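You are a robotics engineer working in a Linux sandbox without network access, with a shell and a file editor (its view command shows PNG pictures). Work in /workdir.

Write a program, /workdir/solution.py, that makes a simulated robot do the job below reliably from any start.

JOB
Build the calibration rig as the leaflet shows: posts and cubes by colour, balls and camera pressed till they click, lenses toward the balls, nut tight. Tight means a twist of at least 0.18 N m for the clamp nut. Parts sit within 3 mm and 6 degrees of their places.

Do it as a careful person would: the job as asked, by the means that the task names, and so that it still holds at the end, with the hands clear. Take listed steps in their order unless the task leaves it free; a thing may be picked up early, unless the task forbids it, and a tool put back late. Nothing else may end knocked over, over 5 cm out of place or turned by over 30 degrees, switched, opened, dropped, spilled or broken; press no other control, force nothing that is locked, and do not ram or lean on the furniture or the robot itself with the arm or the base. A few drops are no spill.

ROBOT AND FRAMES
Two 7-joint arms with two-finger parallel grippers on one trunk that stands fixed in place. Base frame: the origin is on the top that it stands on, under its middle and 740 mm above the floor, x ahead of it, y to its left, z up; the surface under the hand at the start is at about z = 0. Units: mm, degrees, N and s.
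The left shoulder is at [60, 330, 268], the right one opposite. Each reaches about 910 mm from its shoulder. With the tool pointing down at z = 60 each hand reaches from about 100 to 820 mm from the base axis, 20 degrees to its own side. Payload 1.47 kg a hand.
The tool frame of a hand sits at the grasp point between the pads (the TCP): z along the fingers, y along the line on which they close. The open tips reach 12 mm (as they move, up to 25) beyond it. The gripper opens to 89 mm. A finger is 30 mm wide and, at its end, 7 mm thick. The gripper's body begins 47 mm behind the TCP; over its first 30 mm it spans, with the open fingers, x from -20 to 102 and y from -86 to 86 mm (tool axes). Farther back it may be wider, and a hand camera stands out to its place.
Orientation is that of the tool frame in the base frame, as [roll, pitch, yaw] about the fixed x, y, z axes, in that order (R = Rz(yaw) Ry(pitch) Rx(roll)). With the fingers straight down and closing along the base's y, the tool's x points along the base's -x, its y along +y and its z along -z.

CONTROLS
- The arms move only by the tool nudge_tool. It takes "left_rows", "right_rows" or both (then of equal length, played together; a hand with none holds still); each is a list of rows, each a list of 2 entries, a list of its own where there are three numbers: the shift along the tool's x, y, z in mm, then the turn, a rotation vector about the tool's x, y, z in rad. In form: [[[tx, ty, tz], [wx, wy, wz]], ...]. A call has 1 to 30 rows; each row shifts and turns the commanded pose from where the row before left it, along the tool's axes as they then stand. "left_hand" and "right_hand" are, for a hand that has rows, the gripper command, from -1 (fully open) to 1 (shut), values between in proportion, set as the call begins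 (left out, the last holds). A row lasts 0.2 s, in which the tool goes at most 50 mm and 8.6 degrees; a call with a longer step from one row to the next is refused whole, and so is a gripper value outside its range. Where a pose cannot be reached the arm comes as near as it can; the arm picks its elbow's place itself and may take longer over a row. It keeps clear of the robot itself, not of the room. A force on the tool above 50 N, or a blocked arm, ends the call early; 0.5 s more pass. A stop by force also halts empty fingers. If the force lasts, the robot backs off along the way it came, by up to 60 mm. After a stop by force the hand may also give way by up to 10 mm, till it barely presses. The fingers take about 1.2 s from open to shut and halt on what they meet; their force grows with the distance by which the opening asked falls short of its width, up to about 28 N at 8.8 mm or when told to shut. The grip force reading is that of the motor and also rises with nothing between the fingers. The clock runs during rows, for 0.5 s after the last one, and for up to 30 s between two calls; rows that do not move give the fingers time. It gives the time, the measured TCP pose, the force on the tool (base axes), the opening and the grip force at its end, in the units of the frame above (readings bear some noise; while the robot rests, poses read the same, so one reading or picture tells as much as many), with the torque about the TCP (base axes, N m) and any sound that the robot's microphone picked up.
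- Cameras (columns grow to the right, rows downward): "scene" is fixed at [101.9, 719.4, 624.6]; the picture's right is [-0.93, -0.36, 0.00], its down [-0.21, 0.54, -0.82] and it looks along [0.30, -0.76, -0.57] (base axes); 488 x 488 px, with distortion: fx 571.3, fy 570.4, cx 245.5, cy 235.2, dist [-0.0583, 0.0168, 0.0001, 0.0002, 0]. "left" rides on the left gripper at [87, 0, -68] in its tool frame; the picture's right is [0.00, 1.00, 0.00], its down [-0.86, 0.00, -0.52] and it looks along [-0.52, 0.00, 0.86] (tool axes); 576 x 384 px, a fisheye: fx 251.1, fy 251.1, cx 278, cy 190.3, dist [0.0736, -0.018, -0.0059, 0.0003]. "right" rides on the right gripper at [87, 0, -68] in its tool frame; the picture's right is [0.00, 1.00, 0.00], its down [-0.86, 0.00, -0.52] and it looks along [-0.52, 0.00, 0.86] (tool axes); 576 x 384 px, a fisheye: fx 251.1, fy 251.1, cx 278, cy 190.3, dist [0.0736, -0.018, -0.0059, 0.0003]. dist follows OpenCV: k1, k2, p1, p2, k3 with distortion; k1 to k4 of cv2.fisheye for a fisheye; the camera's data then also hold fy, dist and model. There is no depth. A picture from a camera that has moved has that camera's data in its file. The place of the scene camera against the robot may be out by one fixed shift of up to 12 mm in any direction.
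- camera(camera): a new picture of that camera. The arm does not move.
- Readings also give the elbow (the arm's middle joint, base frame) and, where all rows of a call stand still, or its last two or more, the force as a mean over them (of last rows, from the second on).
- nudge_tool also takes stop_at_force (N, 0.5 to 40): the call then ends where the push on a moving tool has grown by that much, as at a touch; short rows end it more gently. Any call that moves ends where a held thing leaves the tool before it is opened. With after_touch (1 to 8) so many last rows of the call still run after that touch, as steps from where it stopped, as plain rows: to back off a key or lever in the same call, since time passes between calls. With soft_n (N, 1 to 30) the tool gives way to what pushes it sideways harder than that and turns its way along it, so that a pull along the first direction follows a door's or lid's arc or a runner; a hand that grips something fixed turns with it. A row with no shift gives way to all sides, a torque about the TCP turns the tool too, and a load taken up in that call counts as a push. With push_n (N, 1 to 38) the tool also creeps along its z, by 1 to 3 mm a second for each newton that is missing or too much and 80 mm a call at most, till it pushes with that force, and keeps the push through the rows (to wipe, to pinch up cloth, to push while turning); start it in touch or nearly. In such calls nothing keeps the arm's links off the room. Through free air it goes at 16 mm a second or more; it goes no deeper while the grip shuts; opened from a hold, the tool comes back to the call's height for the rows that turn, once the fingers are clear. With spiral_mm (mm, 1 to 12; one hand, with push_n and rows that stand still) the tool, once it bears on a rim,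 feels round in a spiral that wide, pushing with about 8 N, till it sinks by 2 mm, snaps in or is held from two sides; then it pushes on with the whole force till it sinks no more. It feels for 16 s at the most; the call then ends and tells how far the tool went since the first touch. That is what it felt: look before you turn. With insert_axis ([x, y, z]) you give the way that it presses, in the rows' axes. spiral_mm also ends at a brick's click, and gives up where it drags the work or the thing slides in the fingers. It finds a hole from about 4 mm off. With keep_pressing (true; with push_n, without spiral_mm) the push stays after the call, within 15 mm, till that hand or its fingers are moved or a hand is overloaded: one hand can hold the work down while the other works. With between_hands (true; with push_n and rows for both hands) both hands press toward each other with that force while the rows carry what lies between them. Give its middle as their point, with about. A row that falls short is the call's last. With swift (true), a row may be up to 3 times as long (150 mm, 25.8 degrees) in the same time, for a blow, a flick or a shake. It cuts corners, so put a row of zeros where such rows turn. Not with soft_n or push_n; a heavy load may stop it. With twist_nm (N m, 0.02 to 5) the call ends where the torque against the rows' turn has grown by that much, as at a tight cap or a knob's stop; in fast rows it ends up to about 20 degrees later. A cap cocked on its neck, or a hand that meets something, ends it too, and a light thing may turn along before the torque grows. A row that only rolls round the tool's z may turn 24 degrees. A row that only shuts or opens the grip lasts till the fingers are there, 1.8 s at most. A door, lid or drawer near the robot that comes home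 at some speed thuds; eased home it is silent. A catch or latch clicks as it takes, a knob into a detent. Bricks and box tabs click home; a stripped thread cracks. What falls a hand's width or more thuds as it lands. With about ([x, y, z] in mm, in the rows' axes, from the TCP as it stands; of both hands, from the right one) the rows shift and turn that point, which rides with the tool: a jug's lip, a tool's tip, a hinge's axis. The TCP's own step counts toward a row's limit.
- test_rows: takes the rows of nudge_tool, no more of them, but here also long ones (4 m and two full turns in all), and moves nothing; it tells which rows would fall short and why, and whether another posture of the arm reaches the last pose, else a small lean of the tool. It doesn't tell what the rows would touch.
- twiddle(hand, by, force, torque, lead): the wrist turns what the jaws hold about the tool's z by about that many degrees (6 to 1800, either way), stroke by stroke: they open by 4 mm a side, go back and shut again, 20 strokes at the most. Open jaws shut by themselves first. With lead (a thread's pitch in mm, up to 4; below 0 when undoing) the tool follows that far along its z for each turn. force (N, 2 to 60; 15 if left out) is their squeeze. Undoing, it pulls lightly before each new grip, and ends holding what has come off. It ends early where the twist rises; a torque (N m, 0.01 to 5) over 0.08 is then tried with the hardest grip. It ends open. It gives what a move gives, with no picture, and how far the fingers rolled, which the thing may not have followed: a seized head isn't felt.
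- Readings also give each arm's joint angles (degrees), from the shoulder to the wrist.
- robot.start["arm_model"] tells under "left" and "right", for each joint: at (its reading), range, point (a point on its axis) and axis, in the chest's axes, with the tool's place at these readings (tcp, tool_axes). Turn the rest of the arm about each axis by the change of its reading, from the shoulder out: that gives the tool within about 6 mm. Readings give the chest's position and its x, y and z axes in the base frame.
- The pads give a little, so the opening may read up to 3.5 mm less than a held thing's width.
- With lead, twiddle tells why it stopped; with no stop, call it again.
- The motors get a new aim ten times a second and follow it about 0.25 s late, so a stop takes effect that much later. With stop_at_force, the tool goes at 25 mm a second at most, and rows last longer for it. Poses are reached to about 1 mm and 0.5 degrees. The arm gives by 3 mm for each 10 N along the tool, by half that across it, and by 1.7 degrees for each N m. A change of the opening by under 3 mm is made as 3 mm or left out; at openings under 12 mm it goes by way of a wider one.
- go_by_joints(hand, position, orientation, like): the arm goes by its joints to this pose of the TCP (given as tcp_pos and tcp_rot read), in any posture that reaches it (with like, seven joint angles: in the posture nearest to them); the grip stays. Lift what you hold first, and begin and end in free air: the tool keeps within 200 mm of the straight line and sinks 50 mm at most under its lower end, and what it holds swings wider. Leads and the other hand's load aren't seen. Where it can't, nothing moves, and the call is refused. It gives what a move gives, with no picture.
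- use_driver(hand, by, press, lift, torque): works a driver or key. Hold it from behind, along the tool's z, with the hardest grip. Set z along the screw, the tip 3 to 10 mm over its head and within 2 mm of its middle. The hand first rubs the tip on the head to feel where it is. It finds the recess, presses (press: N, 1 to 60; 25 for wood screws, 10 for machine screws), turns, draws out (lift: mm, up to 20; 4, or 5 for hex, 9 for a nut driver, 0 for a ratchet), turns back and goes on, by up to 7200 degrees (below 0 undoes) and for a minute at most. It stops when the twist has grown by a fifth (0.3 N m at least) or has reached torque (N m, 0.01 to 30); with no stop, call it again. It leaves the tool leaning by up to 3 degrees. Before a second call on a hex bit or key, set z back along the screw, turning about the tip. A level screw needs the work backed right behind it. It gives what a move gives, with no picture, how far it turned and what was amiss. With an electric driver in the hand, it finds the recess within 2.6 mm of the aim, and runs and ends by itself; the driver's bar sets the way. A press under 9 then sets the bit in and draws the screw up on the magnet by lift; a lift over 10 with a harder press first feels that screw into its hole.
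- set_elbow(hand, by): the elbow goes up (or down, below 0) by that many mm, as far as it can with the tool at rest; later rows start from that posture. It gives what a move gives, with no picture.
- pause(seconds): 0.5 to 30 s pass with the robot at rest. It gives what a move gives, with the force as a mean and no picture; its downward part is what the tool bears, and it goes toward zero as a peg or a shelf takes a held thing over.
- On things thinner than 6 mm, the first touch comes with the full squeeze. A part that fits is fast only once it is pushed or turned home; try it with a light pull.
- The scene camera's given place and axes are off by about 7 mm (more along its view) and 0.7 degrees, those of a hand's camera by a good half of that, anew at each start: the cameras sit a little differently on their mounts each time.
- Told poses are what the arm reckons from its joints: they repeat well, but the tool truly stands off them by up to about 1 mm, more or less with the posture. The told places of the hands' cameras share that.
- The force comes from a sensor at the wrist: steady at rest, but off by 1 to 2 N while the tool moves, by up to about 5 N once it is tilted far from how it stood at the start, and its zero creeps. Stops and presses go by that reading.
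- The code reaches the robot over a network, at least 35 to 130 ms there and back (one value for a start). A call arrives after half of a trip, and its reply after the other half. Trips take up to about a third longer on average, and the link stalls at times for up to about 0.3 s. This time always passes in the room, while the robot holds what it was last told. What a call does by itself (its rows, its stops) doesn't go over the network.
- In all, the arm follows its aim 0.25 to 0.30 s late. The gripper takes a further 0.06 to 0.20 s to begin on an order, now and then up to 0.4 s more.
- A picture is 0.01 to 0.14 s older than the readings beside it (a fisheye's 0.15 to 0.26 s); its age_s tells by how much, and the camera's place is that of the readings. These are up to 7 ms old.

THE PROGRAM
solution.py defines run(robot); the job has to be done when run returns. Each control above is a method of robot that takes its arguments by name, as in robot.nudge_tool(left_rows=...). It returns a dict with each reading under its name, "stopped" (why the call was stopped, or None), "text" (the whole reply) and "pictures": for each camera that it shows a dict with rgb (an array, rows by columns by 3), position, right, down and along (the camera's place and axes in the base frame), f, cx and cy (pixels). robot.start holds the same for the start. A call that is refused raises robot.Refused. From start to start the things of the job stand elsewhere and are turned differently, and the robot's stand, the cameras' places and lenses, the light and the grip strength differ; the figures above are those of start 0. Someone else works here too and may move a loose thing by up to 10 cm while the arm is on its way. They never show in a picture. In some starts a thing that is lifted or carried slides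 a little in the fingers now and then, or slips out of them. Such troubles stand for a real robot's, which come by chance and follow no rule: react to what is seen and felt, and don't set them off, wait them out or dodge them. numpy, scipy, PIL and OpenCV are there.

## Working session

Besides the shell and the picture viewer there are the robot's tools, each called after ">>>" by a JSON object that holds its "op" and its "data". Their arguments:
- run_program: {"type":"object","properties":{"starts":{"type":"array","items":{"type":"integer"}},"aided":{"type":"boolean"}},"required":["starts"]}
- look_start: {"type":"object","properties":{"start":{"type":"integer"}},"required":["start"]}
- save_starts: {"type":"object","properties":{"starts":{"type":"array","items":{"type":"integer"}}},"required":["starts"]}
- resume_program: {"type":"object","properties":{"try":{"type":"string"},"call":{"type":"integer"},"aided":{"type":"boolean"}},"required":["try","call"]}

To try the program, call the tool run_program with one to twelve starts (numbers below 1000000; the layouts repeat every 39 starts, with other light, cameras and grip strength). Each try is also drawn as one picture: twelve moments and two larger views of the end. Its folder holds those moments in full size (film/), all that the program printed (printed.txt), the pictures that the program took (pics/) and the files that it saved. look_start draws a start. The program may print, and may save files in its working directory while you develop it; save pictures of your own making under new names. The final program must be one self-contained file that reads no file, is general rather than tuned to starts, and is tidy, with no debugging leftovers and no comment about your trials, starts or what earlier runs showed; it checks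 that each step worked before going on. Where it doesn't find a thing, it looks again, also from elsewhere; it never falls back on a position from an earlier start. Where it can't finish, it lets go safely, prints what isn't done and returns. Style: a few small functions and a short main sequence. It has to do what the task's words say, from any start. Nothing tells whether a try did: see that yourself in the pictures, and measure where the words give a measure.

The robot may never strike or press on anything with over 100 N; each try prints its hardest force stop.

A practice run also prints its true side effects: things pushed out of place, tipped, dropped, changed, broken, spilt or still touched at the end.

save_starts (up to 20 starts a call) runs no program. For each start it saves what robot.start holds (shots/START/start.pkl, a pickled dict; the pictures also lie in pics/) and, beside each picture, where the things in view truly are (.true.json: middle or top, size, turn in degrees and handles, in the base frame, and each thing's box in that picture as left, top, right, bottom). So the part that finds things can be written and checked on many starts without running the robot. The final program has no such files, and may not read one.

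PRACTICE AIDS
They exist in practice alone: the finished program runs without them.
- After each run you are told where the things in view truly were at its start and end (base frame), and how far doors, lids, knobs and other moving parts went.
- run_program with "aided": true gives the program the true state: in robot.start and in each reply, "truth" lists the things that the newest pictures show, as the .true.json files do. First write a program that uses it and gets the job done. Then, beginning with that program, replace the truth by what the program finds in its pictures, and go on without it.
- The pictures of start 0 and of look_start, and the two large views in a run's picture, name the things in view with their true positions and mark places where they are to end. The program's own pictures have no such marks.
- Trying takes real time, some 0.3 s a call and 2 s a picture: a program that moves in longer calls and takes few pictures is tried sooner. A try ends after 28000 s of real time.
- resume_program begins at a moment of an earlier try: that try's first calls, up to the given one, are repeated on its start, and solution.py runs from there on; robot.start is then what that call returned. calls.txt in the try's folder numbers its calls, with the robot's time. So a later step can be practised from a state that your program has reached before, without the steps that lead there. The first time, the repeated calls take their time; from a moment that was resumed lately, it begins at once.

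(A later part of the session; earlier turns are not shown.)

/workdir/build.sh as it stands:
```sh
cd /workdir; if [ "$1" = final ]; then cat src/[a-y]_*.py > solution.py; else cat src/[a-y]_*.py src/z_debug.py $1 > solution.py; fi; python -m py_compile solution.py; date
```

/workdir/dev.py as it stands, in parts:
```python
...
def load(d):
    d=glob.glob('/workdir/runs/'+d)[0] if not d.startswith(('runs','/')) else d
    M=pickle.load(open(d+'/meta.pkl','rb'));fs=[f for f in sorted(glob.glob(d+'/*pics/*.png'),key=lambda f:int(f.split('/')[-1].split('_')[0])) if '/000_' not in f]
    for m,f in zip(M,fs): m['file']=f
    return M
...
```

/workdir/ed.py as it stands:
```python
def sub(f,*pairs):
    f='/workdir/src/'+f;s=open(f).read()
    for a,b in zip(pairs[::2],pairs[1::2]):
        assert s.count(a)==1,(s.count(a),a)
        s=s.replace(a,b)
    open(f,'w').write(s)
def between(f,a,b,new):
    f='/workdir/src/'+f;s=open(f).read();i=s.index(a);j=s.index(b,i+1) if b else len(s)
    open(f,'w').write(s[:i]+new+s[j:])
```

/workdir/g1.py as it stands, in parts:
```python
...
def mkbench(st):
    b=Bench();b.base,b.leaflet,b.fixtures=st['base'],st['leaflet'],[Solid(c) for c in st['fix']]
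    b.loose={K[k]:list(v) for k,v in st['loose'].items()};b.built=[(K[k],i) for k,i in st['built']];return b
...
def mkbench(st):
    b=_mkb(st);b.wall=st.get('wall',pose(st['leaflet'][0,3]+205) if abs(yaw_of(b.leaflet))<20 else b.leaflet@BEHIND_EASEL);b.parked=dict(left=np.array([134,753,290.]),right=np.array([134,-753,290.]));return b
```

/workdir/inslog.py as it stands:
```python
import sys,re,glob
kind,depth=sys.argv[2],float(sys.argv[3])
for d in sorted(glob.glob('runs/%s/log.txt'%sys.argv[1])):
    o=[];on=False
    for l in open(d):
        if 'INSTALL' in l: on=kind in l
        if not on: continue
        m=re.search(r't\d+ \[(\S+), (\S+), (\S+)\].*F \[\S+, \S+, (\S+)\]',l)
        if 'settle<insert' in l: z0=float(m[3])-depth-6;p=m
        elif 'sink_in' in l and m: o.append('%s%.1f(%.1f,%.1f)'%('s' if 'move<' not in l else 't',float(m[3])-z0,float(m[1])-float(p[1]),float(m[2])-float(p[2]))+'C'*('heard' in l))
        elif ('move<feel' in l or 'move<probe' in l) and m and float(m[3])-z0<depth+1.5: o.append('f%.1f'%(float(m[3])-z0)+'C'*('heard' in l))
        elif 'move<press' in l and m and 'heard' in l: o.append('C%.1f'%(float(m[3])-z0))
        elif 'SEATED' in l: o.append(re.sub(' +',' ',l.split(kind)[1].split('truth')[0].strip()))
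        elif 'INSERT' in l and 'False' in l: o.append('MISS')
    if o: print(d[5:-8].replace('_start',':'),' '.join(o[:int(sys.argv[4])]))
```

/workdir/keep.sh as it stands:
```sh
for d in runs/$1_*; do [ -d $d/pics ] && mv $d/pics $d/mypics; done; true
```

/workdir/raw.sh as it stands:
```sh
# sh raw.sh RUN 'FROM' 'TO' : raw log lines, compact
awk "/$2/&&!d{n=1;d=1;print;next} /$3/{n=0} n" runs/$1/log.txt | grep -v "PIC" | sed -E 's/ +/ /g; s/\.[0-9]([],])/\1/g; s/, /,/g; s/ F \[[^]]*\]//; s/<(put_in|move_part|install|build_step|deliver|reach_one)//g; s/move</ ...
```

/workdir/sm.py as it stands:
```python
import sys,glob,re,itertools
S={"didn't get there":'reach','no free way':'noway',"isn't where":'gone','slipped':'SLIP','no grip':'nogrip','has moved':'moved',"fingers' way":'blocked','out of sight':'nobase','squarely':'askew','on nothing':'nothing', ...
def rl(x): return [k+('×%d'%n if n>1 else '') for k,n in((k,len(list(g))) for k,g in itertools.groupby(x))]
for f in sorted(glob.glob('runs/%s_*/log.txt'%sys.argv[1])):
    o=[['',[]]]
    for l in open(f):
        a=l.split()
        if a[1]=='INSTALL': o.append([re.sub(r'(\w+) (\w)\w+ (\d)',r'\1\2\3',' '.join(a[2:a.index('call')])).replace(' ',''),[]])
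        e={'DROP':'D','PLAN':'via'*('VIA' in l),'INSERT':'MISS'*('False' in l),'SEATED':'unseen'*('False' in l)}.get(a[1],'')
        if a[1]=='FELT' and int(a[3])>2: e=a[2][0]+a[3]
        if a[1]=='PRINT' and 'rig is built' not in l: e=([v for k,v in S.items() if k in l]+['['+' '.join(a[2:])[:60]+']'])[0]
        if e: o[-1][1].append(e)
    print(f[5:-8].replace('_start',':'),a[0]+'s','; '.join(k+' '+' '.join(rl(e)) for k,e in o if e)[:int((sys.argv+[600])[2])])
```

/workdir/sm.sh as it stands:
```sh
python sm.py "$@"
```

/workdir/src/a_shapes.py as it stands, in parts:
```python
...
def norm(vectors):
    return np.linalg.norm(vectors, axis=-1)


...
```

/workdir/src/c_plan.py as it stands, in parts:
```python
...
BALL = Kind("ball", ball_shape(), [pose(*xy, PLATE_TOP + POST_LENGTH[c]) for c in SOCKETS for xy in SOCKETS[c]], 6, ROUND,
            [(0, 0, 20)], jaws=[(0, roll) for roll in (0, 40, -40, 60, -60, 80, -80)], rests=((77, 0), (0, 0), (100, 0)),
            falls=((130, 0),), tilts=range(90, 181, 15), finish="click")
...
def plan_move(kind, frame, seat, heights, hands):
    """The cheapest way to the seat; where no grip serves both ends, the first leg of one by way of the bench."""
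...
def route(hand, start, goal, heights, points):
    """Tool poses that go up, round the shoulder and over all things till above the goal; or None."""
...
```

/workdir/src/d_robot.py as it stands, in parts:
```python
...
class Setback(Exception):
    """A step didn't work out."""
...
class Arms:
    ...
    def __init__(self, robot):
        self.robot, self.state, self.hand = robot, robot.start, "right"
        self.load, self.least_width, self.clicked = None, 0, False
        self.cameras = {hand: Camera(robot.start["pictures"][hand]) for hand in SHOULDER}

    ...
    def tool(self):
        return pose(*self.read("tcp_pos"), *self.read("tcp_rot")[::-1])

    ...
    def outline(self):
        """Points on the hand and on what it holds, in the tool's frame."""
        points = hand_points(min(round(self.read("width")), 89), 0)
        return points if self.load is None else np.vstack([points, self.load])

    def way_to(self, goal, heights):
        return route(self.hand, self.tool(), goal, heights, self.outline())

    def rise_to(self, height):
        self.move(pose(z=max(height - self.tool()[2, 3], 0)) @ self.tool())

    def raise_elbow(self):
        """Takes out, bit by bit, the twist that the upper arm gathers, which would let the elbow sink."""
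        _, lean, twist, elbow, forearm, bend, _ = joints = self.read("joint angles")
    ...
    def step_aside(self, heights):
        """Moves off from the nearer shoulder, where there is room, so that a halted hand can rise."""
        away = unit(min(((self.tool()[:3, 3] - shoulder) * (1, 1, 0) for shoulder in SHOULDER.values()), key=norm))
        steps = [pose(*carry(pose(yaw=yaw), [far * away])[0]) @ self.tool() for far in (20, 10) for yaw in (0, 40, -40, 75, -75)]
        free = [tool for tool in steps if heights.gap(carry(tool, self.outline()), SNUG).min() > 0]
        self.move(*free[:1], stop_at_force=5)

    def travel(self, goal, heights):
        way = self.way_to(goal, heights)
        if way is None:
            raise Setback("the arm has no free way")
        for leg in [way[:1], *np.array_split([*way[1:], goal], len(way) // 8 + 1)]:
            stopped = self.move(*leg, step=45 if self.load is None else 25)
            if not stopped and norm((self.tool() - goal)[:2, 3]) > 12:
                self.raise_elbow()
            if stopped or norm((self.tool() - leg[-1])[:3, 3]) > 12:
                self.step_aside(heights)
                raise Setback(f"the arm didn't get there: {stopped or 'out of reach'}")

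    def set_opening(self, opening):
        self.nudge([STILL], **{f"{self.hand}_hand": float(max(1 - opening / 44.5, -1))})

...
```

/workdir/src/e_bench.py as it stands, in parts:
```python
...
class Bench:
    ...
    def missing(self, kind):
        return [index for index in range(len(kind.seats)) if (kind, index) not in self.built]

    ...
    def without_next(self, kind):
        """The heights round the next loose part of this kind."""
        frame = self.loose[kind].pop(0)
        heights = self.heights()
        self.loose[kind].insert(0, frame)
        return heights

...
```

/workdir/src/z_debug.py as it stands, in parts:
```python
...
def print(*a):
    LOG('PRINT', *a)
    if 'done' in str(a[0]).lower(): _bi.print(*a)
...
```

View /workdir/tmp/a.png

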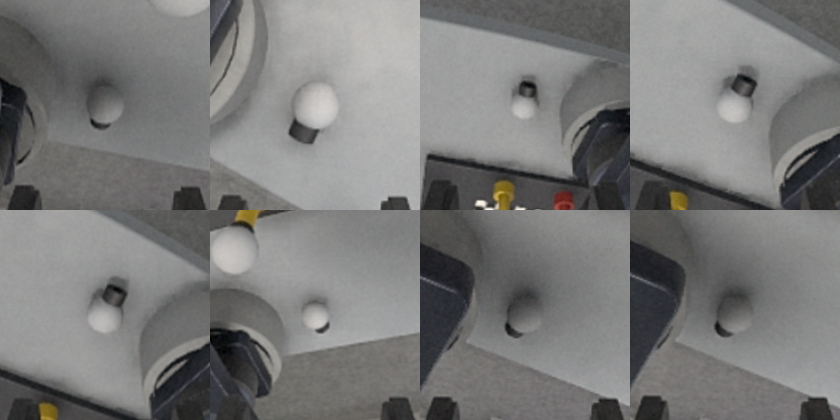

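```bash
cd /workdir && python - <<'E'
from ed import *
sub('d_robot.py','''        self.load, self.least_width, self.clicked = None, 0, False
''','''        self.load, self.least_width, self.clicked, self.way_back = None, 0, False, {}
''','''    def way_to(self, goal, heights):
        return route(self.hand, self.tool(), goal, heights, self.outline())
''','''    def way_to(self, goal, heights):
        """A free way, or None; out of a corner it first leads the empty hand back as it came."""
        way, back = route(self.hand, self.tool(), goal, heights, self.outline()), self.way_back.get(self.hand)
        if way is not None or back is None or self.load is not None:
            return way
        way = route(self.hand, back[-1], goal, heights, self.outline())
        return None if way is None else np.concatenate([back, way])
''','''            if stopped or norm((self.tool() - leg[-1])[:3, 3]) > 12:
                self.step_aside(heights)
                raise Setback(f"the arm didn't get there: {stopped or 'out of reach'}")
''','''            if stopped or norm((self.tool() - leg[-1])[:3, 3]) > 12:
                self.way_back[self.hand] = None
                self.step_aside(heights)
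                raise Setback(f"the arm didn't get there: {stopped or 'out of reach'}")
        self.way_back[self.hand] = way[::-1]
''')
E
sh build.sh; cat > q8.py <<'E'
from k1 import *
d='runs/032_start23';E=pickle.load(open(d+'/ev.pkl','rb'));M=load(d)
e=[e for e in E if e['what']=='seen'][-1];b=mkbench(e['state']);k=BALL
p=plan_move(k,b.loose[k][0],b.base@k.seats[b.missing(k)[0]],b.without_next(k),['right','left']);g=p.source@p.grip
print(p.hand,p.seated,p.cost,p.width,g[:3].round(2))
E
OMP_NUM_THREADS=1 python q8.py; cat resume.sh; grep -n "SLIP\|slipped" -B3 runs/032_start23/log.txt | cut -c1-180 | head -12
```

```text
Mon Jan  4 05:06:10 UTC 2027
right False 13.297311514654245 30.1 [[  0.71  -0.58  -0.41   6.96]
 [ -0.52  -0.82   0.26 -87.35]
 [ -0.48   0.03  -0.87  32.34]]
# sh resume.sh RUN KIND INDEX [extra.py]
python res.py "$1" "$2" "$3"; cat >> tmp/state.py <<'F'
_A, _B = Arms, Bench
def run(robot, _run=run):
    global Arms, Bench, first_survey
    a, b = _restore(robot, BLOB); b.parked = {h: np.array(a.state[h + '_tcp_pos']) for h in SHOULDER}
    Arms, Bench, first_survey = lambda r: a, lambda: b, lambda *x: 0
    _run(robot)
F
sh build.sh "$4 tmp/state.py"
535-1171   #504 move<travel<reach_one<deliver r t820 [49.8, -137.9, 96.4] [-156.4, 22.7, -145.9] F [0.3, -0.1, 0.3] w 0.0 J [108, -26, 11, 167, -21, 63, -78] STOP stopped in row 6 
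536-1172   #505 set_opening<let_go r t822 [49.7, -137.8, 96.4] [-156.4, 22.7, -146.0] F [0.1, 0.0, 0.1] w 43.1 J [108, -26, 11, 167, -21, 63, -78]  
537-1173   #506 move<let_go r t823 [49.4, -138.8, 141.2] [-156.5, 22.7, -145.9] F [0.0, 0.1, -0.1] w 43.1 J [110, -34, 11, 164, -18, 74, -83]  
538:1173 PRINT ball: it slipped out of the fingers
--
919-2040   #926 move<travel<reach_one<deliver r t1594 [149.7, -88.7, 151.5] [-176.9, -48.0, 143.6] F [0.3, 0.1, 0.6] w 0.0 J [67, -28, -34, 162, 33, 64, -126] STOP stopped in row 8
920-2041   #927 set_opening<let_go r t1595 [149.7, -88.7, 151.5] [-177.0, -48.0, 143.6] F [0.2, 0.0, 0.5] w 43.6 J [67, -28, -34, 162, 33, 64, -127]  
921-2042   #928 move<let_go r t1596 [149.8, -89.1, 196.8] [-177.0, -47.9, 143.6] F [0.3, 0.0, 0.7] w 43.6 J [64, -35, -30, 159, 30, 71, -119]  
922:2042 PRINT ball: it slipped out of the fingers
```

>>> {"op": "run_program", "data": {"starts": [23,25,28,29,35,51,57,58,59,60,62,63], "aided": true}}

```text
start 23: the program ran to its end; ended at 1936 s after 1114 calls; force stops 0; side effects: none; picture: runs/033_start23/film.png
truly, at the start (base frame, mm): rig base middle [187.0, -29.0, 17.0], turned -91.0 degrees; red post middle [392.0, -342.0, 29.0], turned -90.0 degrees; yellow post middle [392.0, -238.0, 39.0], turned -90.0 degrees; blue post middle [448.0, -290.0, 49.0], turned -90.0 degrees; red post middle [392.0, -290.0, 29.0], turned -90.0 degrees; blue post middle [448.0, -342.0, 49.0], turned -90.0 degrees; yellow post middle [448.0, -238.0, 39.0], turned -90.0 degrees; green tag cube middle [348.0, 169.0, 17.0], turned 158.0 degrees; orange tag cube middle [216.0, 233.0, 17.0], turned 111.0 degrees; camera mast middle [460.0, 170.0, 66.0], turned -90.0 degrees; camera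 bracket middle [388.0, -44.0, 9.0], turned 135.0 degrees; marker ball middle [333.0, -131.0, 11.0], turned -144.0 degrees; marker ball middle [58.0, -164.0, 11.0], turned -106.0 degrees; marker ball middle [174.0, -431.0, 11.0], turned -97.0 degrees; marker ball middle [328.0, -238.0, 19.0], turned -90.0 degrees; marker ball middle [328.0, -290.0, 19.0], turned -90.0 degrees
truly, at the end (base frame, mm): rig base middle [187.0, -29.0, 17.0], turned -91.0 degrees; red post middle [130.0, -4.0, 38.0], turned -12.0 degrees; yellow post middle [245.0, -5.0, 48.0], turned -61.0 degrees; blue post middle [245.0, -75.0, 58.0], turned -34.0 degrees; blue post middle [146.0, -142.0, 58.0], turned -102.0 degrees; yellow post middle [129.0, -74.0, 48.0], turned 89.0 degrees; green tag cube middle [132.0, 61.0, 29.0], turned 89.0 degrees; orange tag cube middle [244.0, 60.0, 29.0], turned 179.0 degrees; camera mast middle [188.0, 77.0, 75.0], turned -91.0 degrees; camera bracket middle [188.0, 55.0, 123.0], turned -91.0 degrees; marker ball middle [226.0, -142.0, 73.0], turned -105.0 degrees; marker ball middle [245.0, -5.0, 93.0], turned -151.0 degrees; marker ball middle [130.0, -4.0, 73.0], turned -135.0 degrees; marker ball middle [129.0, -74.0, 93.0], turned -18.0 degrees; marker ball middle [146.0, -142.0, 113.0], turned -12.0 degrees; marker ball middle [245.0, -75.0, 113.0], turned -149.0 degrees
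Done: the rig is built.

start 25: the program ran to its end; ended at 2364 s after 1265 calls; force stops 0; side effects: none; picture: runs/033_start25/film.png
truly, at the start (base frame, mm): rig base middle [331.0, 173.0, 17.0], turned 39.0 degrees; red post middle [392.0, -142.0, 29.0], turned -90.0 degrees; yellow post middle [392.0, -38.0, 39.0], turned -90.0 degrees; blue post middle [448.0, -90.0, 49.0], turned -90.0 degrees; red post middle [392.0, -90.0, 29.0], turned -90.0 degrees; blue post middle [448.0, -142.0, 49.0], turned -90.0 degrees; yellow post middle [448.0, -38.0, 39.0], turned -90.0 degrees; green tag cube middle [226.0, 398.0, 17.0], turned -73.0 degrees; orange tag cube middle [120.0, 458.0, 17.0], turned -155.0 degrees; camera mast middle [460.0, 370.0, 66.0], turned -90.0 degrees; camera bracket middle [331.0, 590.0, 9.0], turned -86.0 degrees; marker ball middle [118.0, 43.0, 11.0], turned -62.0 degrees; marker ball middle [272.0, -90.0, 19.0], turned -90.0 degrees; marker ball middle [111.0, -61.0, 11.0], turned 136.0 degrees; marker ball middle [322.0, -12.0, 12.0], turned 142.0 degrees; marker ball middle [328.0, -90.0, 19.0], turned -90.0 degrees
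truly, at the end (base frame, mm): rig base middle [331.0, 173.0, 17.0], turned 39.0 degrees; red post middle [349.0, 112.0, 38.0], turned 161.0 degrees; yellow post middle [403.0, 156.0, 48.0], turned -98.0 degrees; blue post middle [330.0, 246.0, 58.0], turned -162.0 degrees; red post middle [394.0, 275.0, 38.0], turned -24.0 degrees; blue post middle [444.0, 213.0, 58.0], turned -52.0 degrees; yellow post middle [276.0, 203.0, 48.0], turned -61.0 degrees; green tag cube middle [296.0, 73.0, 29.0], turned -141.0 degrees; orange tag cube middle [227.0, 160.0, 29.0], turned -141.0 degrees; camera mast middle [249.0, 106.0, 75.0], turned -141.0 degrees; camera bracket middle [266.0, 120.0, 123.0], turned 39.0 degrees; marker ball middle [394.0, 275.0, 73.0], turned 9.0 degrees; marker ball middle [444.0, 213.0, 113.0], turned -110.0 degrees; marker ball middle [349.0, 112.0, 73.0], turned -155.0 degrees; marker ball middle [403.0, 156.0, 93.0], turned -105.0 degrees; marker ball middle [330.0, 246.0, 113.0], turned -94.0 degrees
Done: the rig is built.

start 28: the program ran to its end; ended at 1505 s after 853 calls; force stops 0; side effects: none; picture: runs/033_start28/film.png
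truly, at the start (base frame, mm): rig base middle [319.0, 80.0, 17.0], turned 155.0 degrees; red post middle [342.0, -242.0, 29.0], turned -90.0 degrees; yellow post middle [342.0, -138.0, 39.0], turned -90.0 degrees; blue post middle [398.0, -190.0, 49.0], turned -90.0 degrees; red post middle [342.0, -190.0, 29.0], turned -90.0 degrees; blue post middle [398.0, -242.0, 49.0], turned -90.0 degrees; yellow post middle [398.0, -138.0, 39.0], turned -90.0 degrees; green tag cube middle [186.0, 315.0, 17.0], turned -124.0 degrees; orange tag cube middle [302.0, 333.0, 17.0], turned -12.0 degrees; camera mast middle [410.0, 270.0, 66.0], turned -90.0 degrees; camera bracket middle [482.0, 283.0, 9.0], turned 99.0 degrees; marker ball middle [102.0, -34.0, 11.0], turned 28.0 degrees; marker ball middle [222.0, -190.0, 19.0], turned -90.0 degrees; marker ball middle [352.0, -363.0, 11.0], turned 24.0 degrees; marker ball middle [306.0, -101.0, 11.0], turned 14.0 degrees; marker ball middle [278.0, -190.0, 19.0], turned -90.0 degrees
truly, at the end (base frame, mm): rig base middle [319.0, 80.0, 17.0], turned 155.0 degrees; red post middle [367.0, 121.0, 38.0], turned 12.0 degrees; yellow post middle [304.0, 152.0, 48.0], turned -18.0 degrees; blue post middle [254.0, 47.0, 58.0], turned -82.0 degrees; red post middle [200.0, 92.0, 38.0], turned 31.0 degrees; blue post middle [234.0, 165.0, 58.0], turned 30.0 degrees; yellow post middle [317.0, 17.0, 48.0], turned -46.0 degrees; green tag cube middle [425.0, 92.0, 29.0], turned -26.0 degrees; orange tag cube middle [376.0, -9.0, 29.0], turned -115.0 degrees; camera mast middle [416.0, 34.0, 75.0], turned -115.0 degrees; camera bracket middle [395.0, 44.0, 123.0], turned 155.0 degrees; marker ball middle [367.0, 121.0, 73.0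], turned -24.0 degrees; marker ball middle [317.0, 17.0, 93.0], turned -173.0 degrees; marker ball middle [304.0, 152.0, 93.0], turned -144.0 degrees; marker ball middle [200.0, 92.0, 73.0], turned 140.0 degrees; marker ball middle [254.0, 47.0, 113.0], turned -89.0 degrees
Done: the rig is built.

start 29: the program ran to its end; ended at 2171 s after 1178 calls; force stops 0; side effects: none; picture: runs/033_start29/film.png
truly, at the start (base frame, mm): rig base middle [346.0, 103.0, 17.0], turned 23.0 degrees; red post middle [392.0, -192.0, 29.0], turned -90.0 degrees; yellow post middle [392.0, -88.0, 39.0], turned -90.0 degrees; blue post middle [448.0, -140.0, 49.0], turned -90.0 degrees; red post middle [392.0, -140.0, 29.0], turned -90.0 degrees; blue post middle [448.0, -192.0, 49.0], turned -90.0 degrees; yellow post middle [448.0, -88.0, 39.0], turned -90.0 degrees; green tag cube middle [167.0, 307.0, 17.0], turned -170.0 degrees; orange tag cube middle [284.0, 303.0, 17.0], turned 164.0 degrees; camera mast middle [460.0, 320.0, 66.0], turned -90.0 degrees; camera bracket middle [512.0, 434.0, 9.0], turned 136.0 degrees; marker ball middle [239.0, -85.0, 12.0], turned -136.0 degrees; marker ball middle [92.0, 7.0, 11.0], turned 74.0 degrees; marker ball middle [222.0, -287.0, 11.0], turned -148.0 degrees; marker ball middle [328.0, -88.0, 19.0], turned -90.0 degrees; marker ball middle [328.0, -140.0, 19.0], turned -90.0 degrees
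truly, at the end (base frame, mm): rig base middle [346.0, 103.0, 17.0], turned 23.0 degrees; red post middle [434.0, 184.0, 38.0], turned -25.0 degrees; yellow post middle [300.0, 146.0, 48.0], turned -116.0 degrees; blue post middle [365.0, 174.0, 58.0], turned -73.0 degrees; red post middle [346.0, 40.0, 38.0], turned -103.0 degrees; blue post middle [465.0, 110.0, 58.0], turned 7.0 degrees; yellow post middle [410.0, 67.0, 48.0], turned 2.0 degrees; green tag cube middle [285.0, 16.0, 29.0], turned 113.0 degrees; orange tag cube middle [241.0, 119.0, 29.0], turned -157.0 degrees; camera mast middle [248.0, 61.0, 75.0], turned -157.0 degrees; camera bracket middle [268.0, 70.0, 123.0], turned 23.0 degrees; marker ball middle [346.0, 40.0, 73.0], turned 166.0 degrees; marker ball middle [434.0, 184.0, 73.0], turned 8.0 degrees; marker ball middle [300.0, 146.0, 93.0], turned -50.0 degrees; marker ball middle [365.0, 174.0, 113.0], turned -162.0 degrees; marker ball middle [465.0, 110.0, 113.0], turned -127.0 degrees
Done: the rig is built.

start 35: the program ran to its end; ended at 2451 s after 1307 calls; force stops 0; side effects: none; picture: runs/033_start35/film.png
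truly, at the start (base frame, mm): rig base middle [237.0, -62.0, 17.0], turned -1.0 degrees; red post middle [342.0, -392.0, 29.0], turned -90.0 degrees; yellow post middle [342.0, -288.0, 39.0], turned -90.0 degrees; blue post middle [398.0, -340.0, 49.0], turned -90.0 degrees; red post middle [342.0, -340.0, 29.0], turned -90.0 degrees; blue post middle [398.0, -392.0, 49.0], turned -90.0 degrees; yellow post middle [398.0, -288.0, 39.0], turned -90.0 degrees; green tag cube middle [276.0, 145.0, 17.0], turned -114.0 degrees; orange tag cube middle [79.0, 204.0, 17.0], turned -167.0 degrees; camera mast middle [410.0, 120.0, 66.0], turned -90.0 degrees; camera bracket middle [487.0, 244.0, 9.0], turned 10.0 degrees; marker ball middle [144.0, -192.0, 11.0], turned -80.0 degrees; marker ball middle [222.0, -340.0, 19.0], turned -90.0 degrees; marker ball middle [216.0, -456.0, 11.0], turned 79.0 degrees; marker ball middle [278.0, -288.0, 19.0], turned -90.0 degrees; marker ball middle [278.0, -340.0, 19.0], turned -90.0 degrees
truly, at the end (base frame, mm): rig base middle [237.0, -62.0, 17.0], turned 0.0 degrees; red post middle [350.0, -23.0, 38.0], turned -107.0 degrees; yellow post middle [212.0, -4.0, 48.0], turned -42.0 degrees; blue post middle [349.0, -103.0, 58.0], turned -129.0 degrees; red post middle [211.0, -120.0, 38.0], turned -37.0 degrees; blue post middle [282.0, -5.0, 58.0], turned -12.0 degrees; yellow post middle [282.0, -120.0, 48.0], turned -129.0 degrees; green tag cube middle [146.0, -118.0, 29.0], turned 0.0 degrees; orange tag cube middle [147.0, -5.0, 29.0], turned -90.0 degrees; camera mast middle [77.0, -55.0, 31.0], turned 0.0 degrees; camera bracket middle [176.0, -58.0, 32.0], turned 4.0 degrees; marker ball middle [212.0, -4.0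, 93.0], turned -14.0 degrees; marker ball middle [349.0, -103.0, 113.0], turned -77.0 degrees; marker ball middle [350.0, -23.0, 73.0], turned -107.0 degrees; marker ball middle [282.0, -120.0, 93.0], turned -78.0 degrees; marker ball middle [282.0, -5.0, 113.0], turned -68.0 degrees
Not done (a part didn't go in): bracket, nut, camera

start 51: the program ran to its end; ended at 1890 s after 995 calls; force stops 0; side effects: none; picture: runs/033_start51/film.png
truly, at the start (base frame, mm): rig base middle [325.0, 20.0, 17.0], turned -90.0 degrees; red post middle [342.0, -292.0, 29.0], turned -90.0 degrees; yellow post middle [342.0, -188.0, 39.0], turned -90.0 degrees; blue post middle [398.0, -240.0, 49.0], turned -90.0 degrees; red post middle [342.0, -240.0, 29.0], turned -90.0 degrees; blue post middle [398.0, -292.0, 49.0], turned -90.0 degrees; yellow post middle [398.0, -188.0, 39.0], turned -90.0 degrees; green tag cube middle [163.0, 127.0, 17.0], turned 37.0 degrees; orange tag cube middle [254.0, 259.0, 17.0], turned 1.0 degrees; camera mast middle [410.0, 220.0, 66.0], turned -90.0 degrees; camera bracket middle [353.0, 317.0, 9.0], turned 19.0 degrees; marker ball middle [189.0, -110.0, 11.0], turned -173.0 degrees; marker ball middle [89.0, -101.0, 11.0], turned 39.0 degrees; marker ball middle [107.0, -245.0, 11.0], turned 139.0 degrees; marker ball middle [165.0, -24.0, 11.0], turned -137.0 degrees; marker ball middle [278.0, -240.0, 19.0], turned -90.0 degrees
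truly, at the end (base frame, mm): rig base middle [325.0, 20.0, 17.0], turned -90.0 degrees; red post middle [267.0, 45.0, 38.0], turned 11.0 degrees; yellow post middle [267.0, -25.0, 48.0], turned -64.0 degrees; blue post middle [285.0, -93.0, 58.0], turned 58.0 degrees; red post middle [365.0, -93.0, 38.0], turned 12.0 degrees; blue post middle [383.0, -25.0, 58.0], turned -50.0 degrees; yellow post middle [383.0, 45.0, 48.0], turned -78.0 degrees; green tag cube middle [269.0, 110.0, 29.0], turned 0.0 degrees; orange tag cube middle [381.0, 111.0, 29.0], turned 0.0 degrees; camera mast middle [325.0, 127.0, 75.0], turned -180.0 degrees; camera bracket middle [325.0, 104.0, 123.0], turned -90.0 degrees; marker ball middle [383.0, 45.0, 93.0], turned -164.0 degrees; marker ball middle [383.0, -25.0, 113.0], turned -16.0 degrees; marker ball middle [285.0, -93.0, 113.0], turned -163.0 degrees; marker ball middle [365.0, -93.0, 73.0], turned -165.0 degrees; marker ball middle [267.0, -25.0, 93.0], turned -121.0 degrees
Done: the rig is built.

start 57: the program ran to its end; ended at 1571 s after 869 calls; force stops 0; side effects: none; picture: runs/033_start57/film.png
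truly, at the start (base frame, mm): rig base middle [461.0, 38.0, 17.0], turned -85.0 degrees; red post middle [392.0, -242.0, 29.0], turned -90.0 degrees; yellow post middle [392.0, -138.0, 39.0], turned -90.0 degrees; blue post middle [448.0, -190.0, 49.0], turned -90.0 degrees; red post middle [392.0, -190.0, 29.0], turned -90.0 degrees; blue post middle [448.0, -242.0, 49.0], turned -90.0 degrees; yellow post middle [448.0, -138.0, 39.0], turned -90.0 degrees; green tag cube middle [304.0, 131.0, 17.0], turned -59.0 degrees; orange tag cube middle [152.0, 246.0, 17.0], turned 93.0 degrees; camera mast middle [460.0, 270.0, 66.0], turned -90.0 degrees; camera bracket middle [332.0, 341.0, 9.0], turned 9.0 degrees; marker ball middle [185.0, -160.0, 11.0], turned 104.0 degrees; marker ball middle [272.0, -190.0, 19.0], turned -90.0 degrees; marker ball middle [167.0, -244.0, 11.0], turned 74.0 degrees; marker ball middle [328.0, -138.0, 19.0], turned -90.0 degrees; marker ball middle [328.0, -190.0, 19.0], turned -90.0 degrees
truly, at the end (base frame, mm): rig base middle [460.0, 38.0, 17.0], turned -84.0 degrees; red post middle [511.0, -71.0, 38.0], turned -23.0 degrees; yellow post middle [406.0, -13.0, 48.0], turned -49.0 degrees; blue post middle [432.0, -79.0, 58.0], turned -74.0 degrees; red post middle [400.0, 57.0, 38.0], turned -14.0 degrees; blue post middle [523.0, -1.0, 58.0], turned -3.0 degrees; yellow post middle [515.0, 68.0, 48.0], turned -118.0 degrees; green tag cube middle [395.0, 122.0, 29.0], turned 96.0 degrees; orange tag cube middle [506.0, 133.0, 29.0], turned 96.0 degrees; camera mast middle [449.0, 144.0, 75.0], turned -174.0 degrees; camera bracket middle [451.0, 121.0, 123.0], turned -85.0 degrees; marker ball middle [511.0, -71.0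, 73.0], turned -159.0 degrees; marker ball middle [400.0, 57.0, 73.0], turned -172.0 degrees; marker ball middle [515.0, 68.0, 93.0], turned -175.0 degrees; marker ball middle [523.0, -1.0, 113.0], turned -129.0 degrees; marker ball middle [432.0, -79.0, 113.0], turned -119.0 degrees
Done: the rig is built.

start 58: the program ran to its end; ended at 1772 s after 962 calls; force stops 0; side effects: none; picture: runs/033_start58/film.png
truly, at the start (base frame, mm): rig base middle [247.0, 95.0, 17.0], turned 27.0 degrees; red post middle [342.0, -192.0, 29.0], turned -90.0 degrees; yellow post middle [342.0, -88.0, 39.0], turned -90.0 degrees; blue post middle [398.0, -140.0, 49.0], turned -90.0 degrees; red post middle [342.0, -140.0, 29.0], turned -90.0 degrees; blue post middle [398.0, -192.0, 49.0], turned -90.0 degrees; yellow post middle [398.0, -88.0, 39.0], turned -90.0 degrees; green tag cube middle [259.0, 319.0, 17.0], turned -74.0 degrees; orange tag cube middle [186.0, 279.0, 17.0], turned 71.0 degrees; camera mast middle [410.0, 320.0, 66.0], turned -90.0 degrees; camera bracket middle [385.0, 423.0, 9.0], turned 4.0 degrees; marker ball middle [139.0, -82.0, 11.0], turned 169.0 degrees; marker ball middle [87.0, -119.0, 11.0], turned -9.0 degrees; marker ball middle [149.0, -201.0, 11.0], turned 96.0 degrees; marker ball middle [278.0, -88.0, 19.0], turned -90.0 degrees; marker ball middle [278.0, -140.0, 19.0], turned -90.0 degrees
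truly, at the end (base frame, mm): rig base middle [247.0, 95.0, 17.0], turned 27.0 degrees; red post middle [330.0, 181.0, 38.0], turned -80.0 degrees; yellow post middle [313.0, 63.0, 48.0], turned 10.0 degrees; blue post middle [366.0, 110.0, 58.0], turned 28.0 degrees; red post middle [251.0, 32.0, 38.0], turned 7.0 degrees; blue post middle [261.0, 167.0, 58.0], turned -80.0 degrees; yellow post middle [198.0, 136.0, 48.0], turned -2.0 degrees; green tag cube middle [192.0, 5.0, 29.0], turned -153.0 degrees; orange tag cube middle [141.0, 104.0, 29.0], turned 117.0 degrees; camera mast middle [152.0, 47.0, 75.0], turned -153.0 degrees; camera bracket middle [172.0, 58.0, 123.0], turned 26.0 degrees; marker ball middle [330.0, 181.0, 73.0], turned -79.0 degrees; marker ball middle [261.0, 167.0, 113.0], turned -152.0 degrees; marker ball middle [251.0, 32.0, 73.0], turned -138.0 degrees; marker ball middle [313.0, 63.0, 93.0], turned -57.0 degrees; marker ball middle [198.0, 136.0, 93.0], turned -118.0 degrees
Done: the rig is built.

start 59: the program ran to its end; ended at 1890 s after 1015 calls; force stops 0; side effects: none; picture: runs/033_start59/film.png
truly, at the start (base frame, mm): rig base middle [339.0, 62.0, 17.0], turned -89.0 degrees; red post middle [392.0, -242.0, 29.0], turned -90.0 degrees; yellow post middle [392.0, -138.0, 39.0], turned -90.0 degrees; blue post middle [448.0, -190.0, 49.0], turned -90.0 degrees; red post middle [392.0, -190.0, 29.0], turned -90.0 degrees; blue post middle [448.0, -242.0, 49.0], turned -90.0 degrees; yellow post middle [448.0, -138.0, 39.0], turned -90.0 degrees; green tag cube middle [205.0, 220.0, 17.0], turned -71.0 degrees; orange tag cube middle [272.0, 372.0, 17.0], turned 58.0 degrees;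 camera mast middle [460.0, 270.0, 66.0], turned -90.0 degrees; camera bracket middle [486.0, 23.0, 9.0], turned -105.0 degrees; marker ball middle [106.0, -44.0, 11.0], turned 80.0 degrees; marker ball middle [141.0, -170.0, 11.0], turned 98.0 degrees; marker ball middle [155.0, -257.0, 11.0], turned 124.0 degrees; marker ball middle [452.0, -85.0, 11.0], turned 151.0 degrees; marker ball middle [353.0, -193.0, 12.0], turned 74.0 degrees
truly, at the end (base frame, mm): rig base middle [339.0, 63.0, 17.0], turned -89.0 degrees; red post middle [280.0, 86.0, 38.0], turned -70.0 degrees; yellow post middle [281.0, 17.0, 48.0], turned -82.0 degrees; blue post middle [301.0, -51.0, 58.0], turned -10.0 degrees; red post middle [381.0, -50.0, 38.0], turned -40.0 degrees; blue post middle [398.0, 19.0, 58.0], turned 15.0 degrees; yellow post middle [396.0, 89.0, 48.0], turned 33.0 degrees; green tag cube middle [281.0, 152.0, 29.0], turned -89.0 degrees; orange tag cube middle [393.0, 154.0, 29.0], turned 92.0 degrees; camera mast middle [336.0, 169.0, 75.0], turned -179.0 degrees; camera bracket middle [337.0, 147.0, 123.0], turned -89.0 degrees; marker ball middle [381.0, -50.0, 73.0], turned -163.0 degrees; marker ball middle [281.0, 17.0, 93.0], turned 91.0 degrees; marker ball middle [396.0, 89.0, 93.0], turned -164.0 degrees; marker ball middle [398.0, 19.0, 113.0], turned 166.0 degrees; marker ball middle [301.0, -51.0, 113.0], turned 93.0 degrees
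Done: the rig is built.

start 60: the program ran to its end; ended at 2262 s after 1196 calls; force stops 0; side effects: none; picture: runs/033_start60/film.png
truly, at the start (base frame, mm): rig base middle [375.0, 20.0, 17.0], turned -90.0 degrees; red post middle [392.0, -292.0, 29.0], turned -90.0 degrees; yellow post middle [392.0, -188.0, 39.0], turned -90.0 degrees; blue post middle [448.0, -240.0, 49.0], turned -90.0 degrees; red post middle [392.0, -240.0, 29.0], turned -90.0 degrees; blue post middle [448.0, -292.0, 49.0], turned -90.0 degrees; yellow post middle [448.0, -188.0, 39.0], turned -90.0 degrees; green tag cube middle [240.0, 57.0, 17.0], turned -150.0 degrees; orange tag cube middle [263.0, 217.0, 17.0], turned 75.0 degrees; camera mast middle [460.0, 220.0, 66.0], turned -90.0 degrees; camera bracket middle [538.0, 215.0, 9.0], turned 104.0 degrees; marker ball middle [239.0, -80.0, 11.0], turned 47.0 degrees; marker ball middle [138.0, -169.0, 11.0], turned -21.0 degrees; marker ball middle [272.0, -292.0, 19.0], turned -90.0 degrees; marker ball middle [351.0, -154.0, 11.0], turned -47.0 degrees; marker ball middle [328.0, -240.0, 19.0], turned -90.0 degrees
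truly, at the end (base frame, mm): rig base middle [375.0, 20.0, 17.0], turned -90.0 degrees; red post middle [415.0, -93.0, 38.0], turned -16.0 degrees; yellow post middle [433.0, 45.0, 48.0], turned 32.0 degrees; blue post middle [335.0, -93.0, 58.0], turned 17.0 degrees; red post middle [317.0, 45.0, 38.0], turned -75.0 degrees; blue post middle [433.0, -25.0, 58.0], turned -58.0 degrees; yellow post middle [317.0, -25.0, 48.0], turned 21.0 degrees; green tag cube middle [319.0, 110.0, 29.0], turned -90.0 degrees; orange tag cube middle [431.0, 111.0, 29.0], turned 90.0 degrees; camera mast middle [375.0, 127.0, 75.0], turned -180.0 degrees; camera bracket middle [375.0, 104.0, 123.0], turned -90.0 degrees; marker ball middle [433.0, 45.0, 93.0], turned -45.0 degrees; marker ball middle [317.0, -25.0, 93.0], turned -164.0 degrees; marker ball middle [317.0, 45.0, 73.0], turned -119.0 degrees; marker ball middle [415.0, -93.0, 73.0], turned 151.0 degrees; marker ball middle [335.0, -93.0, 113.0], turned -69.0 degrees
Done: the rig is built.

start 62: the program ran to its end; ended at 2005 s after 1115 calls; force stops 0; side effects: none; picture: runs/033_start62/film.png
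truly, at the start (base frame, mm): rig base middle [187.0, -29.0, 17.0], turned -91.0 degrees; red post middle [392.0, -342.0, 29.0], turned -90.0 degrees; yellow post middle [392.0, -238.0, 39.0], turned -90.0 degrees; blue post middle [448.0, -290.0, 49.0], turned -90.0 degrees; red post middle [392.0, -290.0, 29.0], turned -90.0 degrees; blue post middle [448.0, -342.0, 49.0], turned -90.0 degrees; yellow post middle [448.0, -238.0, 39.0], turned -90.0 degrees; green tag cube middle [348.0, 169.0, 17.0], turned 157.0 degrees; orange tag cube middle [216.0, 232.0, 17.0], turned 111.0 degrees; camera mast middle [460.0, 170.0, 66.0], turned -90.0 degrees; camera bracket middle [388.0, -44.0, 9.0], turned 135.0 degrees; marker ball middle [333.0, -131.0, 11.0], turned -145.0 degrees; marker ball middle [58.0, -164.0, 11.0], turned -106.0 degrees; marker ball middle [174.0, -432.0, 11.0], turned -97.0 degrees; marker ball middle [328.0, -238.0, 19.0], turned -90.0 degrees; marker ball middle [328.0, -290.0, 19.0], turned -90.0 degrees
truly, at the end (base frame, mm): rig base middle [187.0, -29.0, 17.0], turned -91.0 degrees; red post middle [129.0, -4.0, 38.0], turned -169.0 degrees; yellow post middle [246.0, -5.0, 48.0], turned -7.0 degrees; blue post middle [146.0, -142.0, 58.0], turned -92.0 degrees; yellow post middle [128.0, -74.0, 48.0], turned -28.0 degrees; green tag cube middle [132.0, 62.0, 29.0], turned 90.0 degrees; orange tag cube middle [245.0, 60.0, 29.0], turned 179.0 degrees; camera mast middle [188.0, 77.0, 75.0], turned -1.0 degrees; camera bracket middle [188.0, 55.0, 123.0], turned -91.0 degrees; marker ball middle [226.0, -143.0, 73.0], turned -106.0 degrees; marker ball middle [129.0, -4.0, 73.0], turned -136.0 degrees; marker ball middle [128.0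, -74.0, 93.0], turned -47.0 degrees; marker ball middle [246.0, -5.0, 93.0], turned -36.0 degrees; marker ball middle [146.0, -142.0, 113.0], turned -105.0 degrees; clamp nut middle [188.0, 75.0, 137.0], turned -156.0 degrees; stereo camera middle [188.0, 33.0, 142.0], turned -91.0 degrees
Done: the rig is built.

start 63: the program ran to its end; ended at 1602 s after 837 calls; force stops 0; side effects: none; picture: runs/033_start63/film.png
truly, at the start (base frame, mm): rig base middle [277.0, -141.0, 17.0], turned 0.0 degrees; red post middle [392.0, -442.0, 29.0], turned -90.0 degrees; yellow post middle [392.0, -338.0, 39.0], turned -90.0 degrees; blue post middle [448.0, -390.0, 49.0], turned -90.0 degrees; red post middle [392.0, -390.0, 29.0], turned -90.0 degrees; blue post middle [448.0, -442.0, 49.0], turned -90.0 degrees; yellow post middle [448.0, -338.0, 39.0], turned -90.0 degrees; green tag cube middle [160.0, 25.0, 17.0], turned -53.0 degrees; orange tag cube middle [236.0, 130.0, 17.0], turned -66.0 degrees; camera mast middle [460.0, 70.0, 66.0], turned -90.0 degrees; camera bracket middle [445.0, 223.0, 9.0], turned 71.0 degrees; marker ball middle [334.0, -268.0, 11.0], turned -23.0 degrees; marker ball middle [152.0, -274.0, 11.0], turned 84.0 degrees; marker ball middle [116.0, -466.0, 11.0], turned -64.0 degrees; marker ball middle [328.0, -338.0, 19.0], turned -90.0 degrees; marker ball middle [328.0, -390.0, 19.0], turned -90.0 degrees
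truly, at the end (base frame, mm): rig base middle [277.0, -141.0, 17.0], turned 1.0 degrees; red post middle [253.0, -200.0, 38.0], turned 25.0 degrees; yellow post middle [252.0, -84.0, 48.0], turned 24.0 degrees; blue post middle [321.0, -83.0, 58.0], turned 38.0 degrees; red post middle [390.0, -100.0, 38.0], turned -168.0 degrees; blue post middle [390.0, -180.0, 58.0], turned 49.0 degrees; yellow post middle [322.0, -199.0, 48.0], turned -62.0 degrees; green tag cube middle [187.0, -198.0, 29.0], turned -90.0 degrees; orange tag cube middle [186.0, -87.0, 29.0], turned 1.0 degrees; camera mast middle [170.0, -142.0, 75.0], turned 1.0 degrees; camera bracket middle [193.0, -142.0, 123.0], turned 0.0 degrees; marker ball middle [390.0, -100.0, 73.0], turned -1.0 degrees; marker ball middle [252.0, -84.0, 93.0], turned -149.0 degrees; marker ball middle [253.0, -200.0, 73.0], turned -147.0 degrees; marker ball middle [322.0, -199.0, 93.0], turned -70.0 degrees; marker ball middle [390.0, -180.0, 113.0], turned -61.0 degrees
Done: the rig is built.
```

```bash
cd /workdir; sh keep.sh 033; sh sm.sh 033 | cut -c1-420; python inslog.py '033*' camera 4 12 | tr '\n' ';'
```

```text
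033:23 2386s ball0 p7; ball1 via p5; ball5 SLIP
033:25 2884s redp1 moved; ball0 via; ball3 via p5; ball5 nogrip gone; nut0 p3
033:28 1943s ball1 p4
033:29 2686s ball1 via; ball2 via; ball3 p24; ball5 gone
033:35 2818s greenc0 [green cube: the hand fell short of its pose]; ball0 p4; ball2 via p3; bracket0 unseen×2 unseated nogrip×4; bracket0 nogrip×5; bracket0 nogrip×5 [Not done (a part didn't go in): bracket, nut, camera]
033:51 2360s ball4 via; nut0 via; camera0 gone
033:57 1995s mast0 MISS
033:58 2248s ball0 via; ball4 via
033:59 2485s ball1 via; ball2 p5; ball5 via; camera0 [camera: the hand fell short of its pose]
033:60 2738s ball3 via; ball5 nogrip gone; nut0 nothing
033:62 2533s ball0 p25 MISS; ball3 via p20
033:63 2163s nut0 via
033:23 f0.8 C-1.6;033:25 f1.8 C-0.1;033:28 f0.6 C-1.0;033:29 f1.2 C-0.4;033:51 f-0.1 C-2.0;033:57 f0.9 C-1.2;033:58 f2.0 C0.0;033:59 f1.1 C-1.1;033:60 f0.1 C-1.4;033:62 f-0.1 C-2.2;033:63 f1.4 C-0.5;
```

```bash
cd /workdir && sh raw.sh 033_start35 'PLAN bracket' "didn't stay" | grep -v raise_elbow | cut -c1-200 | head -50
```

```text
1795 PLAN bracket left seated cost 0.6 w 56.0 tilts 0 0 hold [-0. -0. 12]
1797 #846 set_opening<pick l t1433 [485,242,87] [-179,15,-119] w 72.1 J [-9,6,25,138,-30,37,-79] 
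1798 #847 travel<pick l t1434 [485,242,87] [-179,15,-119] w 72.1 J [-9,6,25,138,-30,37,-79] 
1801 #848 travel<pick l t1438 [478,242,92] [-173,1,-43] w 72.1 J [-8,4,22,138,-13,37,-20] 
1803 #849 travel<pick l t1440 [473,242,69] [180,0,9] w 72.1 J [-6,7,18,138,-4,35,25] 
1806 #852 pick l t1443 [474,242,58] [-180,0,10] w 72.1 J [-6,9,18,138,-5,33,26] 
1807 #853 pick l t1445 [474,242,24] [-180,0,10] w 72.1 J [-5,15,16,139,-9,28,29] 
1808 #854 settle<pick l t1446 [475,242,23] [-180,0,10] w 72.1 J [-5,15,16,138,-9,28,29] 
1808 #855 settle<pick l t1447 [474,242,22] [180,0,9] w 72.1 J [-5,15,16,139,-9,27,28] 
1809 #856 settle<pick l t1448 [474,242,24] [180,0,10] w 72.1 J [-5,14,16,139,-9,28,29] 
1811 #857 set_opening<pick l t1449 [474,242,24] [180,0,10] w 56.1 J [-5,14,16,139,-9,28,29] 
1813 #858 pick l t1451 [473,242,53] [180,0,10] w 56.1 J [-6,10,18,139,-5,32,26] 
1814 #859 travel l t1452 [473,241,84] [179,0,10] w 56.1 J [-6,5,18,138,-2,37,24] 
1819 #860 travel l t1456 [278,60,172] [-179,-0,3] w 56.1 J [14,-24,36,146,17,56,41] 
1825 #862 travel l t1460 [137,-60,166] [-180,-0,-0] w 56.1 J [48,-10,30,138,6,52,73] 
1828 GRIP bracket foot [-0.2 -0.2 0. ] rot [ 0.4 -0.5 0] 0.64->0.63 truth-est [-0. -0.5 -0] yaw -1.0 tilt 0
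1828 BASE moved [-1. 0] [237. -61.4 -0] [-0.4 -0.1 0. ] 0.29
1828 AIM [-0. 0. 0.] [0. 0. 0.]
1829 #865 settle<insert l t1463 [137,-60,160] [179,-0,-0] w 56.1 J [48,-10,30,139,7,50,73] 
1830 #866 settle<insert l t1464 [137,-60,159] [179,-0,0] w 56.1 J [48,-10,30,138,6,50,74] 
1831 #867 settle<insert l t1464 [136,-61,159] [179,-0,0] w 56.1 J [48,-10,30,138,6,50,75] 
1834 #868 sink_in<insert l t1467 [137,-60,135] [179,-0,0] w 56.1 J [48,-7,31,141,5,45,75] 
1834 INSERT bracket True off(tool axes) [0.3 0.1 2] dz -2.1 
1836 #869 set_opening<let_go l t1468 [137,-60,135] [179,-0,0] w 72.1 J [48,-7,31,141,5,45,75] 
1837 #870 let_go l t1470 [137,-59,180] [179,-0,0] w 72.1 J [48,-13,30,137,7,53,73] 
1839 SEATED bracket False [ 0.2 0.5 -0] 0.4 deg -0.43 
1840 #873 travel<look_at l t1472 [137,-60,179] [179,-0,0] w 72.1 J [48,-13,30,137,7,53,73] 
1843 #875 travel<look_at l t1476 [152,-61,202] [179,15,-15] w 72.1 J [73,-4,-3,126,14,69,49] 
1845 #878 travel<look_at l t1478 [151,-61,202] [179,15,-15] w 72.1 J [73,-4,-3,126,14,68,49] 
1847 #879 travel<look_at l t1481 [150,-61,202] [177,3,-79] w 72.1 J [76,-9,0,130,3,62,-5] 
1849 #880 travel<look_at l t1484 [148,-61,202] [-175,6,-134] w 72.1 J [84,-11,-2,134,-10,58,-48] 
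1851 #881 travel<look_at l t1486 [147,-60,201] [-179,15,-179] w 72.1 J [86,-13,-1,136,-19,56,-84] 
1853 BASE moved [-0.2 -0] [236.9 -61.5 -0] [-0.5 -0.1 0. ] 0.26
1853 SEATED bracket False [-0.1 0.3 0. ] 0.8 deg -0.49 
```

```bash
cd /workdir && cat > q9.py <<'E'
from k1 import *
d='runs/033_start35';M=load(d);last=None
for i,m in enumerate(M):
    for t in m['truth'] or []:
        if t['name']=='camera mast' and (last is None or norm(np.subtract(t['centre'],last))>2): last=t['centre'];print(i,m['call'],t['centre'],t['tilt'],m['who'])
E
python q9.py; sh raw.sh 033_start35 'PLAN mast' "INSTALL orange" | grep -v raise_elbow | cut -c1-200 | tail -22
```

```text
0 11 [410.0, 120.0, 66.0] 0 look_at<first_survey
19 133 [139.0, -50.0, 84.0] 20 deliver<put_in<move_part<install
20 138 [103.0, -51.0, 87.0] 33 deliver<put_in<move_part<install
21 147 [81.0, -54.0, 32.0] 69 confirm<put_in<move_part<install
109 872 [77.0, -55.0, 31.0] 70 confirm<put_in<move_part<install
 514 #127 pick r t227 [411,120,131] [180,-0,93] w 20.1 J [26,28,31,100,-17,56,-30] 
 516 #128 travel r t229 [411,120,156] [-180,0,93] w 20.1 J [25,26,32,98,-15,60,-31] 
 520 #130 travel r t232 [229,33,158] [-179,-0,91] w 20.1 J [46,-8,18,138,4,50,-29] 
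 523 #131 travel r t235 [130,-60,146] [179,-0,89] w 21.1 J [55,-36,21,161,14,53,-25] 
 526 GRIP mast foot [-24.7 -0.3 -4] rot [ -0.2 -15.1 0. ] 0.02->0.18 
 526 BASE moved [-0.5 0] [237.6 -61.2 -0] [-0.7 -0.1 0. ] 0.70
 526 AIM [-0. 0. -0.] [-0. 0. 0.]
 528 #134 travel r t238 [129,-61,155] [-179,0,89] w 21.1 J [55,-36,20,160,14,56,-26] 
 531 #135 travel r t240 [130,-59,157] [-175,-6,140] w 21.1 J [66,-32,4,158,12,57,-79] 
 533 #136 travel r t242 [129,-59,144] [-179,-14,179] w 21.1 J [74,-27,-8,157,12,57,-120] 
 535 GRIP mast foot [-0.5 0.3 -0] rot [-0.3 -0. 0. ] 0.07->0.17 
 535 AIM [0. 0. 0.] [-0. 0. 0.]
 537 #139 settle<insert r t244 [128,-59,135] [-179,-15,179] w 21.1 J [74,-26,-8,158,13,55,-121] 
 538 #140 settle<insert r t245 [128,-58,134] [-179,-14,179] w 21.1 J [74,-25,-8,157,12,55,-120] 
 539 #141 settle<insert r t246 [129,-60,135] [-179,-15,179] w 21.1 J [74,-26,-8,157,13,55,-120] 
 542 #142 sink_in<insert r t248 [129,-58,116] [-179,-15,179] w 21.1 J [74,-23,-8,159,14,51,-122] STOP stopped in row 10 (right hand): the force on the tool changed by as much as was asked; the 
 555 #143 sink_in<insert r t258 [129,-55,69] [-179,-23,177] w 20.1 J [77,-10,-15,158,27,46,-136] the right tool went since the first touch: [-1,1,-46]
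 555 FELT spirals 1 h -37.9
 555 INSERT mast True off(tool axes) [-10.6 3.5 36] dz -37.9 
 556 #144 set_opening<let_go r t260 [129,-56,68] [-179,-23,177] w 36.0 J [77,-10,-15,158,27,46,-136] 
 557 #145 let_go r t261 [129,-57,112] [-179,-23,177] w 36.0 J [75,-19,-13,157,21,54,-129] 
 559 SEATED mast True [0.1 1.5 0] 3.4 deg 0.13 
```

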